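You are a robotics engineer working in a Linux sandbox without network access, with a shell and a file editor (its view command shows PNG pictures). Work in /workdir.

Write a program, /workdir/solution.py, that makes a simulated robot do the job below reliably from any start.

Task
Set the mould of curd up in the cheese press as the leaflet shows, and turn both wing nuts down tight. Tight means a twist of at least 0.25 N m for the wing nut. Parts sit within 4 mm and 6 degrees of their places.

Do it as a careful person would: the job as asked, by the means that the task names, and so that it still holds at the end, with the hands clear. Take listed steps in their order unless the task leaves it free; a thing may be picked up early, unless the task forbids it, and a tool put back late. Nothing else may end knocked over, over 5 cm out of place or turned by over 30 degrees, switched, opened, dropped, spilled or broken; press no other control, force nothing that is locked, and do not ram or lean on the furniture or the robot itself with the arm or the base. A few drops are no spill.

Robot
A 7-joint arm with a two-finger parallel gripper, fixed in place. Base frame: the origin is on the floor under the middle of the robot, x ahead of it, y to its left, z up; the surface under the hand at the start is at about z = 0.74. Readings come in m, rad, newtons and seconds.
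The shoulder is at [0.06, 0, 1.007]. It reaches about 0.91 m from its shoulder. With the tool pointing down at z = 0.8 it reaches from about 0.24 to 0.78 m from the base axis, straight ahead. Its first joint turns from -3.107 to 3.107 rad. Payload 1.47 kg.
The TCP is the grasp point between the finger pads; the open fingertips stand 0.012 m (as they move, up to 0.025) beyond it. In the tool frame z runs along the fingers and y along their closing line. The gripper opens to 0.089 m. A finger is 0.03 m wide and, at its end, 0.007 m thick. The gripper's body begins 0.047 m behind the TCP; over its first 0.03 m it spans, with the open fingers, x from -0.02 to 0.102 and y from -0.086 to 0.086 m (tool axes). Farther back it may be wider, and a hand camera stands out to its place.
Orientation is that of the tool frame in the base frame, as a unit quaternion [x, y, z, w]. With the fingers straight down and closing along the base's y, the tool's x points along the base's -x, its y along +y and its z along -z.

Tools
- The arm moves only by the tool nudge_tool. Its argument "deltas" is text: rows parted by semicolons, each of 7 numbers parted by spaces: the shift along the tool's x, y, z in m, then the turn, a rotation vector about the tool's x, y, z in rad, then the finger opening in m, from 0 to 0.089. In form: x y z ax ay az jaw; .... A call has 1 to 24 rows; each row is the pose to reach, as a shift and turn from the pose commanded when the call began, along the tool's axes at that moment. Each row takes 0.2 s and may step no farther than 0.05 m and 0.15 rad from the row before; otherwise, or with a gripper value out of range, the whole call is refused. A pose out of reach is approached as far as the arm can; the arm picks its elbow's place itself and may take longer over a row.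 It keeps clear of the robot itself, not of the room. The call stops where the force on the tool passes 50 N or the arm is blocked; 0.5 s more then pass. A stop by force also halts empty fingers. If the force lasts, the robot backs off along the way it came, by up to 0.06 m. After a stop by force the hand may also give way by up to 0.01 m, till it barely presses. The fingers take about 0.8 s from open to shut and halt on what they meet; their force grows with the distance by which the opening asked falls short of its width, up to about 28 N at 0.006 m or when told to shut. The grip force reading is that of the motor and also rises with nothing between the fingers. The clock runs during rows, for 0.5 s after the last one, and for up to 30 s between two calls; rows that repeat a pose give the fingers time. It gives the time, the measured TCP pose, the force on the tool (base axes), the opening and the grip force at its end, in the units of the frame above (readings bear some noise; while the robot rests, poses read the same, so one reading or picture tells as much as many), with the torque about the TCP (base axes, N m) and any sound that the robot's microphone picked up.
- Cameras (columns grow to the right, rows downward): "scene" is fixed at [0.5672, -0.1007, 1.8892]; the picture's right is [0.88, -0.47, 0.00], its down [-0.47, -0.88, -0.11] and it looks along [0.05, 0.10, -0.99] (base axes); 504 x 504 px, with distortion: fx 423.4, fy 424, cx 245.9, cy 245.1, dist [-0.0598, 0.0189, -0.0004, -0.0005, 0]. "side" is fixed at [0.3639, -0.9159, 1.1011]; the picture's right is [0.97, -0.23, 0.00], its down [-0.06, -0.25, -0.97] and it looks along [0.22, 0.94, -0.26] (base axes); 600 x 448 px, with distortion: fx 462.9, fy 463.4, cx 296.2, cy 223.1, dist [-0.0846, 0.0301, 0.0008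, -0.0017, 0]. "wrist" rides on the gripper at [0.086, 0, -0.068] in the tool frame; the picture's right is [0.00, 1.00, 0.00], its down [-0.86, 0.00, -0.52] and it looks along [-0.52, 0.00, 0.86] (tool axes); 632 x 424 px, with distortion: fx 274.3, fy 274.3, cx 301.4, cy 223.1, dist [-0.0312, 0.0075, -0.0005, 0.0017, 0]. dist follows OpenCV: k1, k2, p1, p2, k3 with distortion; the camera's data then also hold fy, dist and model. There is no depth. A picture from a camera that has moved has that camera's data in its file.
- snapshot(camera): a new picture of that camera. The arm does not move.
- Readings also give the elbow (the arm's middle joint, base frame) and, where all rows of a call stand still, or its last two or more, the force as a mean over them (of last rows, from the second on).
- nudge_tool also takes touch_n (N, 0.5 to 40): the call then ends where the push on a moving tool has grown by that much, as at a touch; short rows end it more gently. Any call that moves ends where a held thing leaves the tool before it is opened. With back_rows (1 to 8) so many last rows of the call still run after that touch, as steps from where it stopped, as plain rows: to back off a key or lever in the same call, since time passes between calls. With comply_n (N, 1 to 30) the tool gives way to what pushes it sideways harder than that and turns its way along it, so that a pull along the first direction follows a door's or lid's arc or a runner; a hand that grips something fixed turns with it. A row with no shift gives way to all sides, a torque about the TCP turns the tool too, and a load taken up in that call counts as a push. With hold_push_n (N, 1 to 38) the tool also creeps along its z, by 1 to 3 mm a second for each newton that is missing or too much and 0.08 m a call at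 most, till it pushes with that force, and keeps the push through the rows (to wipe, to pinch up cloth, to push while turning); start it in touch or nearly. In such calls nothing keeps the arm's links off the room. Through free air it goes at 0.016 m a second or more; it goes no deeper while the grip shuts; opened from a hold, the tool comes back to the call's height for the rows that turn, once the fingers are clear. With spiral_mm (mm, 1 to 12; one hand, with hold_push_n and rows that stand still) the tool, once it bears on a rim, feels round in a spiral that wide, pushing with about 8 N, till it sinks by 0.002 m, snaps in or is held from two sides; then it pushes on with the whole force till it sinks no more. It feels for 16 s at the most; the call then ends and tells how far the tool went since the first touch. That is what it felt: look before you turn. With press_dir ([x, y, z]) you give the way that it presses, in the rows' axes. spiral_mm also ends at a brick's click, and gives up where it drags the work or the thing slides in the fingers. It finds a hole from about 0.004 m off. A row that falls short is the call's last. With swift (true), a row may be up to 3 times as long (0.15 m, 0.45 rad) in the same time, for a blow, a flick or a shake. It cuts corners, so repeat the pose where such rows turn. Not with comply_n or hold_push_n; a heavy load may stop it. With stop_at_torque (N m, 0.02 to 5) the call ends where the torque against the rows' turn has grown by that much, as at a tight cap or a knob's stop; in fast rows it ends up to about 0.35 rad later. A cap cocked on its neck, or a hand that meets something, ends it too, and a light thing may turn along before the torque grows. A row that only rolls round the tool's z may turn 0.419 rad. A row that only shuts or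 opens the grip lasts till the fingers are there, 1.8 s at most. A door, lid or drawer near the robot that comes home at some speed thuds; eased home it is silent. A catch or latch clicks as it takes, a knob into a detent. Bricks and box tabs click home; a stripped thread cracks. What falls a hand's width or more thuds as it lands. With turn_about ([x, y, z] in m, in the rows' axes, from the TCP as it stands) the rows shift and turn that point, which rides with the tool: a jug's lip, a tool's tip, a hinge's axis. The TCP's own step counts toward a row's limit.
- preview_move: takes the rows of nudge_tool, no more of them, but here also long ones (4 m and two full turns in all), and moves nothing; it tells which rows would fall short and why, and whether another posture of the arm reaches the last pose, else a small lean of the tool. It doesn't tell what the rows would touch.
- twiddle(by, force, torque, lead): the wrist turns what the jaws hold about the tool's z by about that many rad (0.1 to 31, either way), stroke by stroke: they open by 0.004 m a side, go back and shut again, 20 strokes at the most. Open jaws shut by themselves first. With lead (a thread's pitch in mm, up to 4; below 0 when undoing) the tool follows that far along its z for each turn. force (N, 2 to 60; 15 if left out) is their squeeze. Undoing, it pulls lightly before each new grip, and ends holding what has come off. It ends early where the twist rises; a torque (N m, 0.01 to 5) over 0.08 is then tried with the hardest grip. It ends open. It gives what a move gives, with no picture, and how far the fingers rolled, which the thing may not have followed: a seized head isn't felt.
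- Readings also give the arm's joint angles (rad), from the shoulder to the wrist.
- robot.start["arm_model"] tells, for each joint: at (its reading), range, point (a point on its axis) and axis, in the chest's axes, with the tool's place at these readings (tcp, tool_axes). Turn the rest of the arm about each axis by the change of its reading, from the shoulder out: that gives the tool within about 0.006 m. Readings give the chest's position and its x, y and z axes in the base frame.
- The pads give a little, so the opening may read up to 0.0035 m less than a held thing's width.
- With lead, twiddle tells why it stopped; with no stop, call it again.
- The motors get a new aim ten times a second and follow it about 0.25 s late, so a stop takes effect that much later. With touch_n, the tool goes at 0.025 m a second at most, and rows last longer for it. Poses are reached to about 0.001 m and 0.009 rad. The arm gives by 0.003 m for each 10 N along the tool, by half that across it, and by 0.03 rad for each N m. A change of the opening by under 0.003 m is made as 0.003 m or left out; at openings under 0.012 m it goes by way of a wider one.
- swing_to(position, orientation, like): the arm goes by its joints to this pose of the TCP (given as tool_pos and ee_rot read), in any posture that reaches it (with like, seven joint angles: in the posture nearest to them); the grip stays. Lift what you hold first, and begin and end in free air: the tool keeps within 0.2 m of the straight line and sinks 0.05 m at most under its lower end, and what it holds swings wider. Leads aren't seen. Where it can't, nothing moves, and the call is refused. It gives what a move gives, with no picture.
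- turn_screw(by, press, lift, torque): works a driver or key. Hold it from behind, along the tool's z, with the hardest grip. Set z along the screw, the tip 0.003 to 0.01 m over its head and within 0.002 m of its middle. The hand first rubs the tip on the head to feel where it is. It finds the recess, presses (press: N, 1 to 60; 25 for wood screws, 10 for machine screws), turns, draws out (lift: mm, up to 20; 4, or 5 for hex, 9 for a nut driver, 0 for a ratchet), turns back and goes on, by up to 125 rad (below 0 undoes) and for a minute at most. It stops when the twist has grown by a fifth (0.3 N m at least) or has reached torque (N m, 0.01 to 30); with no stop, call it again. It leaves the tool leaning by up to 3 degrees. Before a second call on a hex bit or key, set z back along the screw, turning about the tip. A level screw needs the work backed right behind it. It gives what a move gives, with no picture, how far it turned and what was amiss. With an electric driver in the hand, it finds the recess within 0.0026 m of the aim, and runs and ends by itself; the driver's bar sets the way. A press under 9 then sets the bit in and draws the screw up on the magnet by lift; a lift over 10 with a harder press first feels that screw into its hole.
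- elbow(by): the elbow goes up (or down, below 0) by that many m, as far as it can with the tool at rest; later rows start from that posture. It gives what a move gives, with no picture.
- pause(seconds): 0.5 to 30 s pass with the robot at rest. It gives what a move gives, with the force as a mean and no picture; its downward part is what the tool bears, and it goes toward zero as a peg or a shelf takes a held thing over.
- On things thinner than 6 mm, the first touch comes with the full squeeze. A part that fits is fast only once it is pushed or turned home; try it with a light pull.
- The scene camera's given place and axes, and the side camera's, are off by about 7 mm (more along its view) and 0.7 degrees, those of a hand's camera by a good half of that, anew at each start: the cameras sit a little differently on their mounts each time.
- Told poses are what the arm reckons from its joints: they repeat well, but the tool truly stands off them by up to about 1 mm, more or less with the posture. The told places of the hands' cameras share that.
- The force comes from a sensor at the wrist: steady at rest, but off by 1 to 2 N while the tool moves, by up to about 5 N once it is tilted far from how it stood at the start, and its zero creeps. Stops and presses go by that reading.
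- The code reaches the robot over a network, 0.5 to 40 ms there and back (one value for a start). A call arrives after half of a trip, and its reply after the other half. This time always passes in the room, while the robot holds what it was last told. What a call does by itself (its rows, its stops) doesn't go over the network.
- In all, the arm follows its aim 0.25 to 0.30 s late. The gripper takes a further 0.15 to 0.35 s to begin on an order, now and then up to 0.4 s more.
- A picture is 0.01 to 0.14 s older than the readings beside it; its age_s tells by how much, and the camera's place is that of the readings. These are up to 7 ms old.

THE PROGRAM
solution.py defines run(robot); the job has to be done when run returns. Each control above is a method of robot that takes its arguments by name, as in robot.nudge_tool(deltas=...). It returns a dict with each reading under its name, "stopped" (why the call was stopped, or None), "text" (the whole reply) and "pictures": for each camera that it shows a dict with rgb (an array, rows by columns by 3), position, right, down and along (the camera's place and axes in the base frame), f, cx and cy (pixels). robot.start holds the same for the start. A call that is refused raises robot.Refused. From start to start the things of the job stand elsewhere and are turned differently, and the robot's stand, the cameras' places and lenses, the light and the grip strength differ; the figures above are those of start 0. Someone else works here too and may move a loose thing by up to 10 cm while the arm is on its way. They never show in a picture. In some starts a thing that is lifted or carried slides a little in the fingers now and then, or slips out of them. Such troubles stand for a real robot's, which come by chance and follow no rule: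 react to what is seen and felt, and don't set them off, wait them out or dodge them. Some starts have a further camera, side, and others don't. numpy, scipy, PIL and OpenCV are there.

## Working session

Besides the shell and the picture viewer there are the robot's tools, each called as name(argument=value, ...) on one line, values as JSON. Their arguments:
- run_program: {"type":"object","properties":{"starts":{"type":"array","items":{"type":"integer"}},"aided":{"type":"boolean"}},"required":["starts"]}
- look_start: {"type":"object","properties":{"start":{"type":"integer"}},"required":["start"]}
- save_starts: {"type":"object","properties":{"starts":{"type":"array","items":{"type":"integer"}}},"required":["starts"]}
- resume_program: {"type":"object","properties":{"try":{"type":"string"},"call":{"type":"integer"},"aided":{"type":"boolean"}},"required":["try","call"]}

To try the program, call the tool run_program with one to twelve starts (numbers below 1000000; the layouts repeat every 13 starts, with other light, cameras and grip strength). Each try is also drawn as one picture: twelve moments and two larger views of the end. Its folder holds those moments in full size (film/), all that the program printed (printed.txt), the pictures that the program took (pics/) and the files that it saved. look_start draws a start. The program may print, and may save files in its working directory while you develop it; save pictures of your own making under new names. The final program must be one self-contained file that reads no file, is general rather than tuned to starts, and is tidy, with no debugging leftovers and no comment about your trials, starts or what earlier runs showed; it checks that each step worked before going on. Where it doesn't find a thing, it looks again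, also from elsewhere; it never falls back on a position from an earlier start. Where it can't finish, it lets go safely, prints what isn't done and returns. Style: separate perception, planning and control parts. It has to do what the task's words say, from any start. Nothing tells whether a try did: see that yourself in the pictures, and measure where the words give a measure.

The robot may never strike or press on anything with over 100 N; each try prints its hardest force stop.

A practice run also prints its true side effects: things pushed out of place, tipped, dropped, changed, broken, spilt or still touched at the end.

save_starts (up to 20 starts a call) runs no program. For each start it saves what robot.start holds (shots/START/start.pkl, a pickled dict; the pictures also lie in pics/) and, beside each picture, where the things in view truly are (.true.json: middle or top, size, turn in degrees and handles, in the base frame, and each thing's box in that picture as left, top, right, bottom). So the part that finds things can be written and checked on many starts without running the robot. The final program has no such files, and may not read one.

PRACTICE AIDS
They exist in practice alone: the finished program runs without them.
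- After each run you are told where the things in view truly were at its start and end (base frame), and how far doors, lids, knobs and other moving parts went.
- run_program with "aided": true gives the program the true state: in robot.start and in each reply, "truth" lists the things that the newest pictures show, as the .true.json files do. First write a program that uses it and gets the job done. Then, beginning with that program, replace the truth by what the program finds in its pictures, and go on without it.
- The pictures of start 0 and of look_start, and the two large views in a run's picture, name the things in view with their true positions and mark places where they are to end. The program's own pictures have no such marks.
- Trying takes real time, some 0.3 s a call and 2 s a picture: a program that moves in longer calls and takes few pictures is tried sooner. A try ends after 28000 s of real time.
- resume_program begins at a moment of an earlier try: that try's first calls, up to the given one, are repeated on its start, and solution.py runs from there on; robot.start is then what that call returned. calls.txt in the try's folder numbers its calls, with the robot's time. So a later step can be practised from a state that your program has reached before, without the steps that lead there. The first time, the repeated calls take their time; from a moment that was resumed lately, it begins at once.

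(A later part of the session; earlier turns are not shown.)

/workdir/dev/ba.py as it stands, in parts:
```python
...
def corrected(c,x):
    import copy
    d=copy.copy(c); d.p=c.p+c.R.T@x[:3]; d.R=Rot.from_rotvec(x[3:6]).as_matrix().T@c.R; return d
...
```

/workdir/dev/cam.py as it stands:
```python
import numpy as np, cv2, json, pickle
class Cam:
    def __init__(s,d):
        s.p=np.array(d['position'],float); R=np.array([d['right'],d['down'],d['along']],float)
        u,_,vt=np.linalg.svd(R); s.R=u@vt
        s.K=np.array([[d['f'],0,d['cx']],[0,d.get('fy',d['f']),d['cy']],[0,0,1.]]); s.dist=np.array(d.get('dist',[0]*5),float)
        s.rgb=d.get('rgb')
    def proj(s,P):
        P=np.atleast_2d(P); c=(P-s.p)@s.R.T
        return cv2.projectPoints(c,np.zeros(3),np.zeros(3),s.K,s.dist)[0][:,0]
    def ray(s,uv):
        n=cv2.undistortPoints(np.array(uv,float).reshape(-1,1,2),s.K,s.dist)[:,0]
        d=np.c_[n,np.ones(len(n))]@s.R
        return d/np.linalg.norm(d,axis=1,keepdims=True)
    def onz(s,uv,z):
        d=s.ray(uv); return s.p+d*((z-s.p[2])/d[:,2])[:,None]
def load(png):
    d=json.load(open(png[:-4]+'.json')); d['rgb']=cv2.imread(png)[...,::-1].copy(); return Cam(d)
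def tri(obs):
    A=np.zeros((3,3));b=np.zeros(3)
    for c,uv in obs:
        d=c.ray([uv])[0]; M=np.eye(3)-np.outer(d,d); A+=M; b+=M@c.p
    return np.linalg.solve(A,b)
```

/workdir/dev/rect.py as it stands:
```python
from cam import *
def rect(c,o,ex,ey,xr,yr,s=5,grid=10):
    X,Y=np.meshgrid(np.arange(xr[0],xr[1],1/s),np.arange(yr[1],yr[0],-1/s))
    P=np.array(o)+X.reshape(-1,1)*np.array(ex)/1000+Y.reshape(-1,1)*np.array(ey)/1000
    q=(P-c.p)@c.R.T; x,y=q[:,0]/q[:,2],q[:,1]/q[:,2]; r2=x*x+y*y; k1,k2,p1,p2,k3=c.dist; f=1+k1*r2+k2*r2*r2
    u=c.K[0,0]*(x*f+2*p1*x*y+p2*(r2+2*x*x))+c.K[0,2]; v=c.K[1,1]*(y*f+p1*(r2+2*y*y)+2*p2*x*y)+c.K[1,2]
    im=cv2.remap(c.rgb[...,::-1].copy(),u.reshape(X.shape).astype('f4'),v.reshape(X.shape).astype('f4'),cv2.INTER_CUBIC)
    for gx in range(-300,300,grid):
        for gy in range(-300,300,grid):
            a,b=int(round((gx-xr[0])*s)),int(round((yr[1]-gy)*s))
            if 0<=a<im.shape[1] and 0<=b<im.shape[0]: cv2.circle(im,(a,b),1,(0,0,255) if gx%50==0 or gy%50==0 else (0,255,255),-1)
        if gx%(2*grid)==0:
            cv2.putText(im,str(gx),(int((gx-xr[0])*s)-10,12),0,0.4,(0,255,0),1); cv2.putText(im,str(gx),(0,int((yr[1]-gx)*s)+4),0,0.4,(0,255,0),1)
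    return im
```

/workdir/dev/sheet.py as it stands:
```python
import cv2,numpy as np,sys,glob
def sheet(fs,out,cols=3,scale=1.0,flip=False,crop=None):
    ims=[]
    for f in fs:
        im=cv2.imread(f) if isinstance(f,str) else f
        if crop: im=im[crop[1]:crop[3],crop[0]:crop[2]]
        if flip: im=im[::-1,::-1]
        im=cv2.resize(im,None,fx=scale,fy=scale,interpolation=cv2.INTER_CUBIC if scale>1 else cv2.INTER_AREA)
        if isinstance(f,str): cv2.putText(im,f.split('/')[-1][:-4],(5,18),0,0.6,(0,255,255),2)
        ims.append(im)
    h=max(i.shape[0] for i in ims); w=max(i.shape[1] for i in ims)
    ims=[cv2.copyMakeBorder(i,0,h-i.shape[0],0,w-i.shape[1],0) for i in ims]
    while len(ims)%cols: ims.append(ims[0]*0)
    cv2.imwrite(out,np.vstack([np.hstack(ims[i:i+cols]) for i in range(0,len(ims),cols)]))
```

View /workdir/view/a.png

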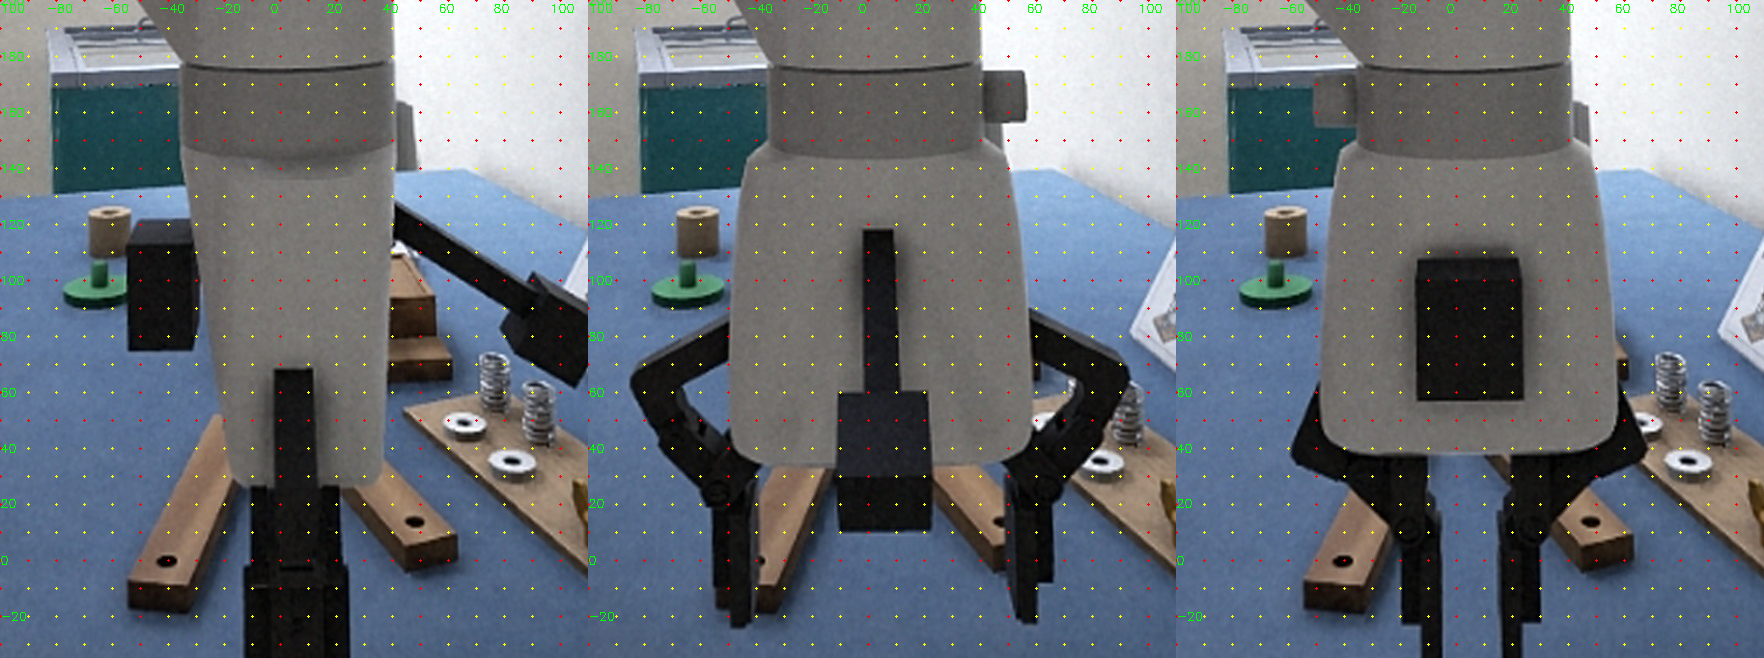

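View /workdir/view/b.png

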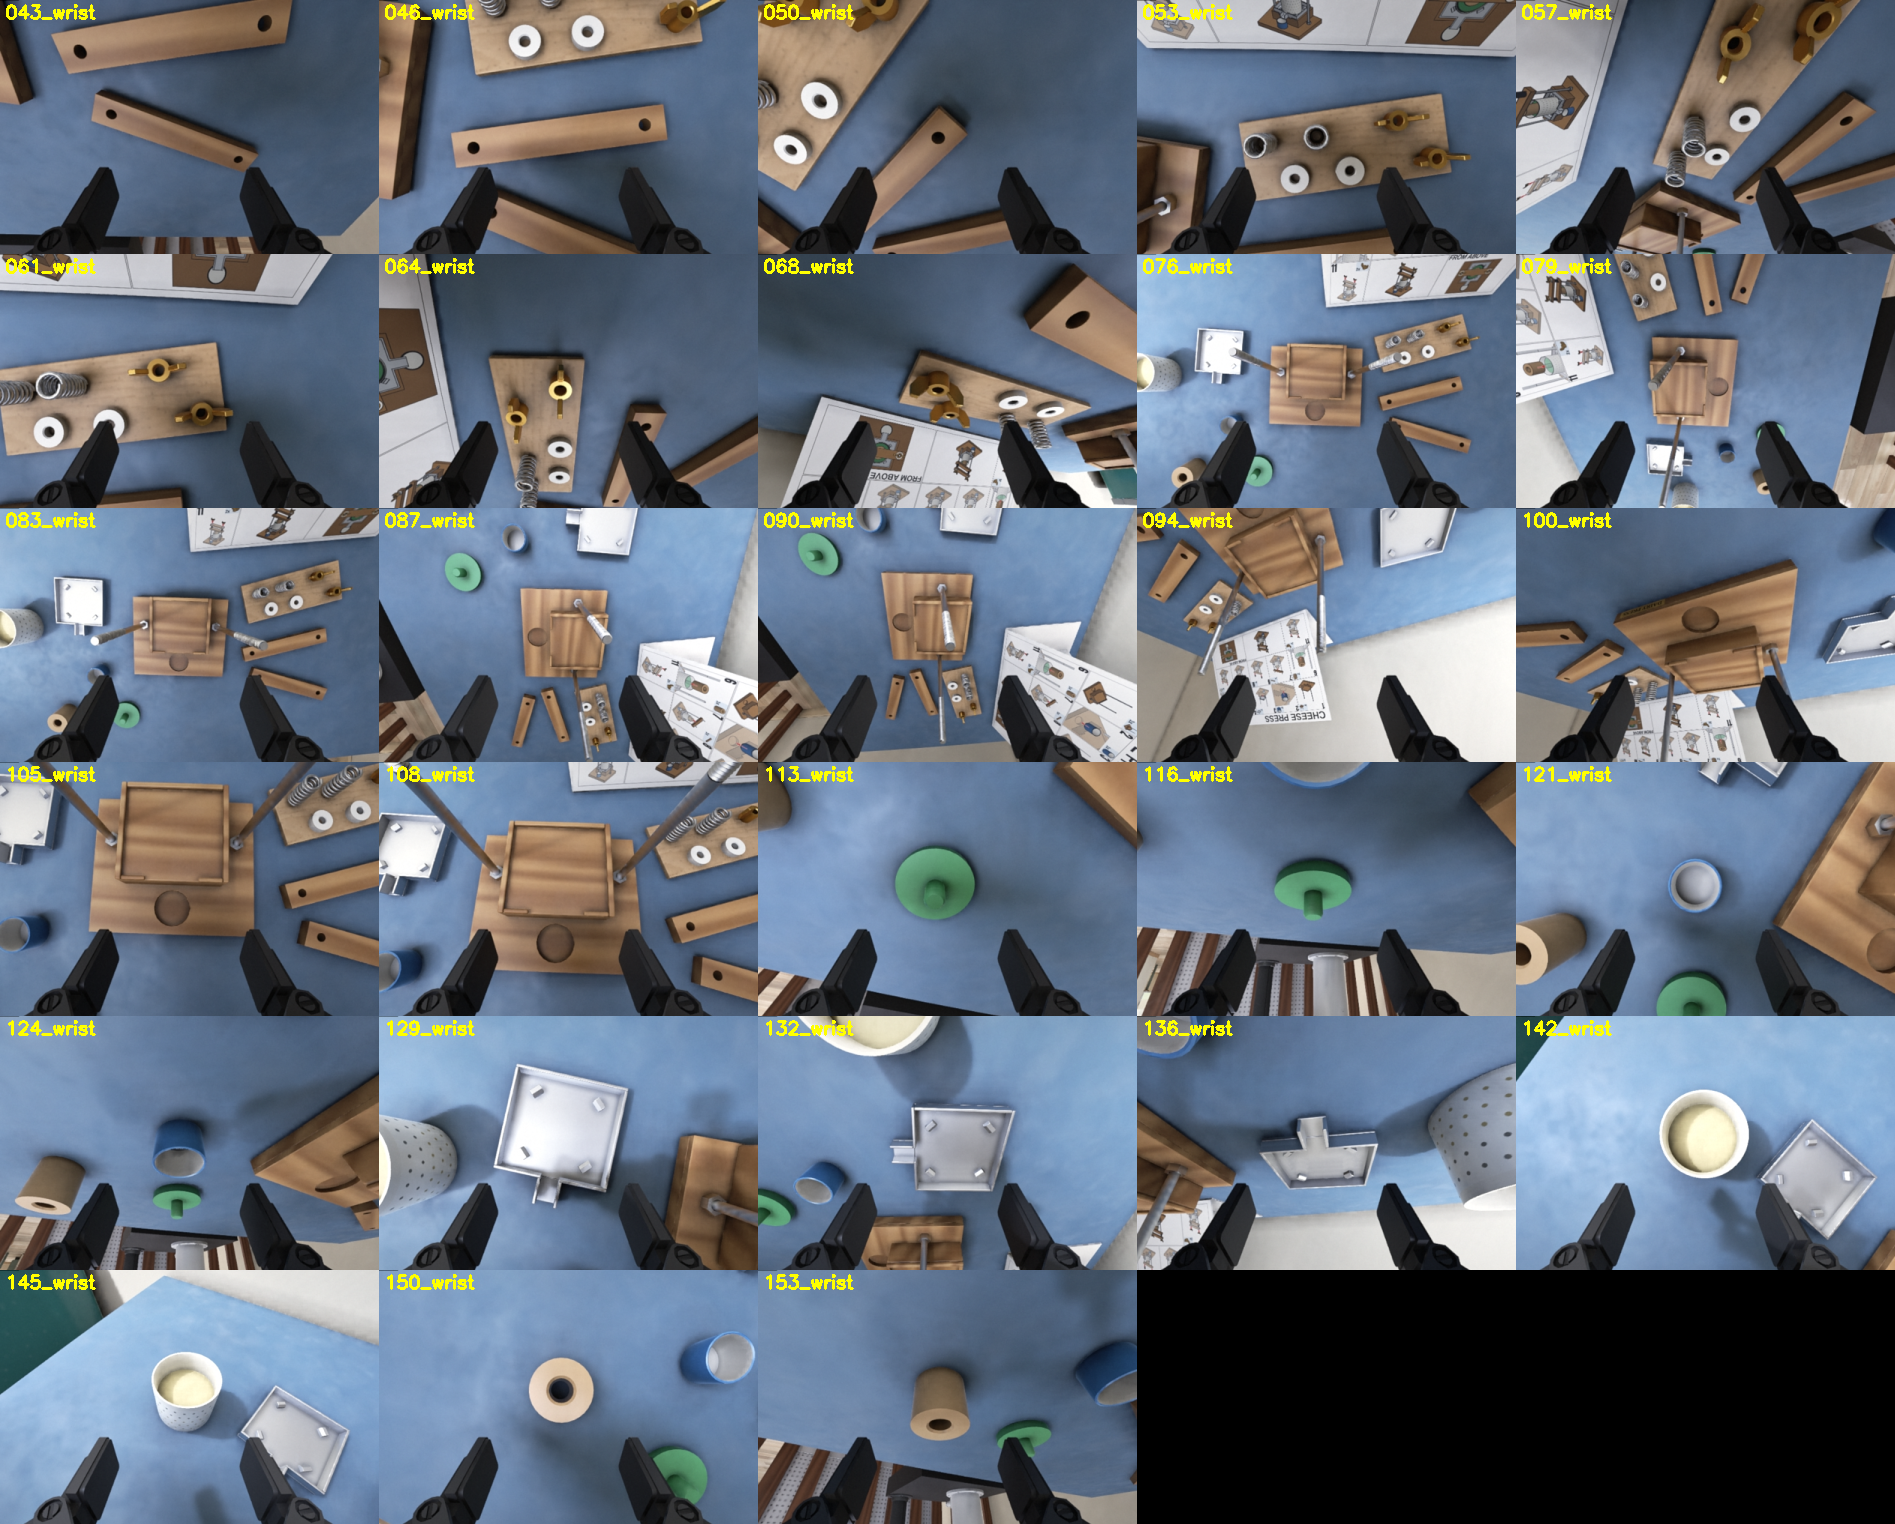

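```bash
cd /workdir/dev
cat > m1.py <<'E'
from rect import *
from sheet import sheet
from ba import corrected
x=np.load('x0.npy')
def L(n): return corrected(load(f'data/004_start0/pics/{n}_wrist.png'),x)
def ax(y): y=np.radians(y); return np.array([np.cos(y),np.sin(y),0]),np.array([-np.sin(y),np.cos(y),0])
Z=np.array([0,0,1.])
if __name__=='__main__':
    ex,ey=ax(-98); b=np.array([0.616,0.015,0.74])
    e2,f2=ax(-101); t=np.array([0.714,0.239,0.74])
    sheet([rect(L('105'),b+Z*.054,ex,ey,(-90,90),(-70,105),5),rect(L('100'),b-ey*.029,ex,Z,(-90,90),(-30,145),5),
       rect(L('129'),t+Z*.018,e2,f2,(-75,75),(-75,75),6),rect(L('129'),t+Z*.004,e2,f2,(-75,75),(-75,75),6)],'../view/a.png',cols=2)
E
python3 m1.py
```

```text
(no output)
```

View /workdir/view/a.png

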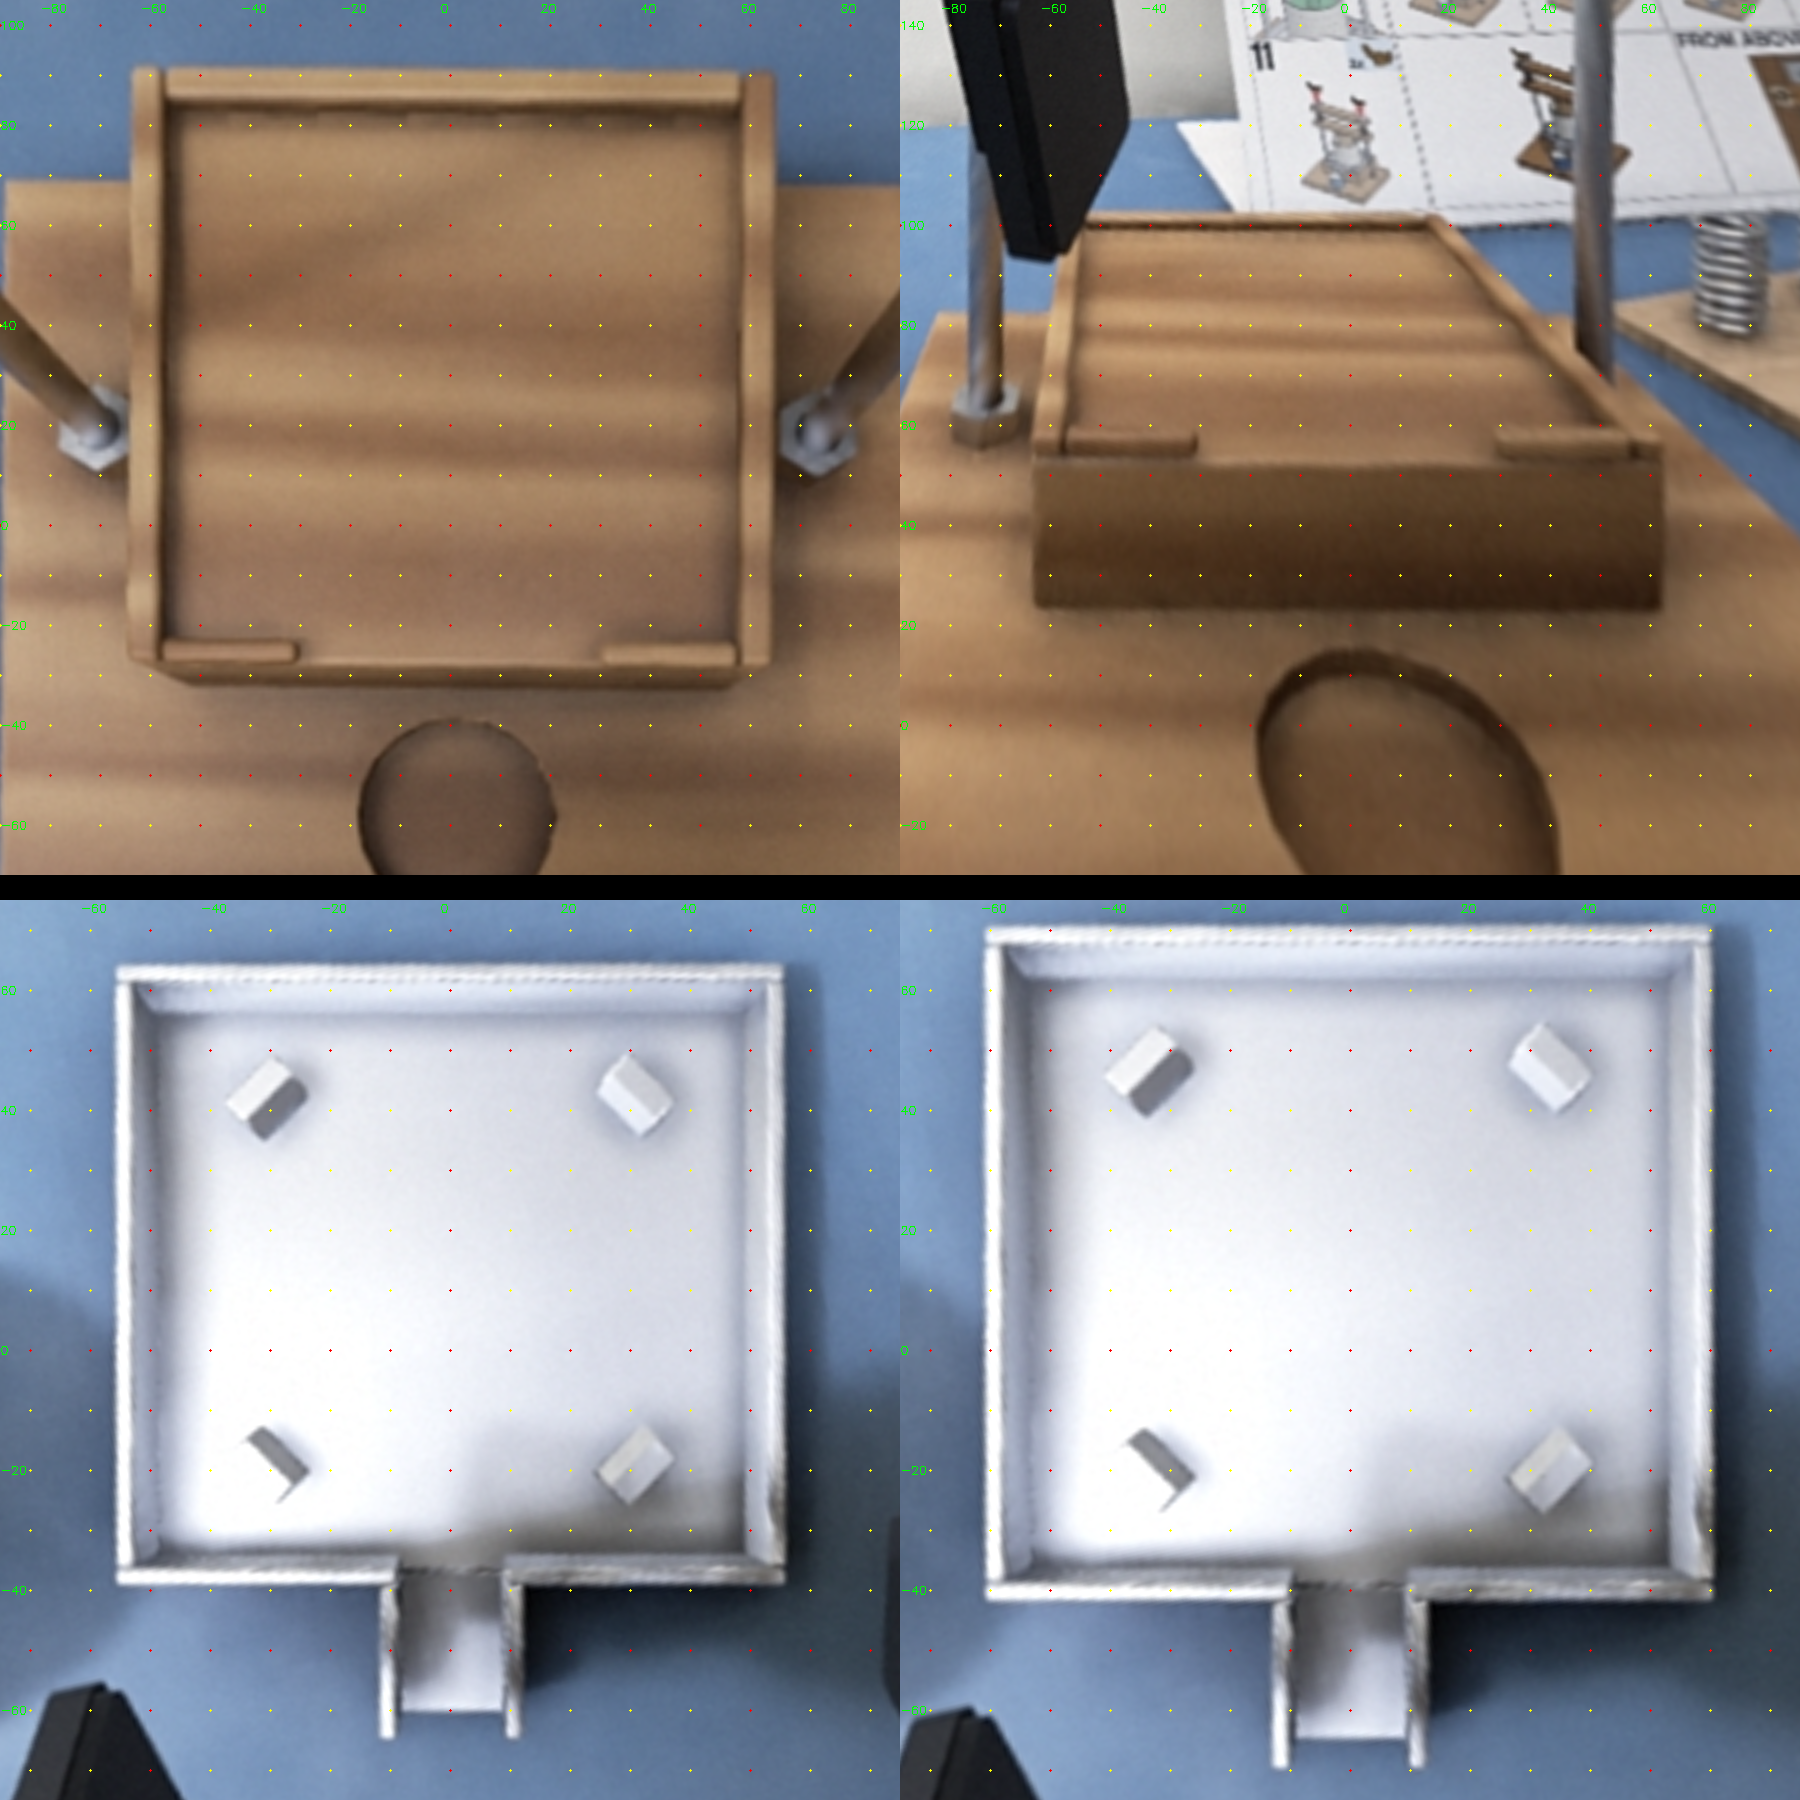

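```bash
cd /workdir/dev; cat > m2.py <<'E'
from m1 import *
ex,ey=ax(-98.5); b=np.array([0.616,0.015,0.74]); rod=b+ey*.031-ex*.082+Z*.247
def face(c,P,xr,yr,s):
    d=P-c.p; e=np.cross(d,Z); e/=np.linalg.norm(e); return rect(c,P,e,Z,xr,yr,s,grid=5)
e2,f2=ax(-82)
n0=np.array([0.721,-0.312,0.748]); n1=np.array([0.681,-0.353,0.748])
ims=[face(L('094'),rod,(-20,20),(-30,10),11),rect(L('090'),rod,ex,ey,(-20,20),(-20,20),11,5),rect(L('083'),rod,ex,ey,(-20,20),(-20,20),11,5),
 rect(L('050'),np.array([0.569,-0.237,0.756])+e2*.082,e2,f2,(-20,20),(-20,20),11,5),
 rect(L('053'),[0.667,-0.265,0.756],e2,f2,(-20,20),(-20,20),11,5),
 rect(L('053'),[0.705,-0.229,0.788],e2,f2,(-20,20),(-20,20),11,5),
 face(L('057'),np.array([0.705,-0.229,0.768]),(-30,30),(-30,30),7.33),
 rect(L('150'),[0.446,0.338,0.788],e2,f2,(-30,30),(-30,30),7.33,5),
 rect(L('061'),n0+Z*.012,e2,f2,(-30,30),(-30,30),7.33,5),
 rect(L('064'),n1+Z*.012,e2,f2,(-30,30),(-30,30),7.33,5),
 rect(L('068'),n1-f2*0.002,e2,Z,(-30,30),(-20,40),7.33,5),
 face(L('116'),np.array([0.425,0.182,0.74]),(-40,40),(-25,55),5.5),
]
sheet(ims,'../view/a.png',cols=4)
E
python3 m2.py
```

```text
(no output)
```

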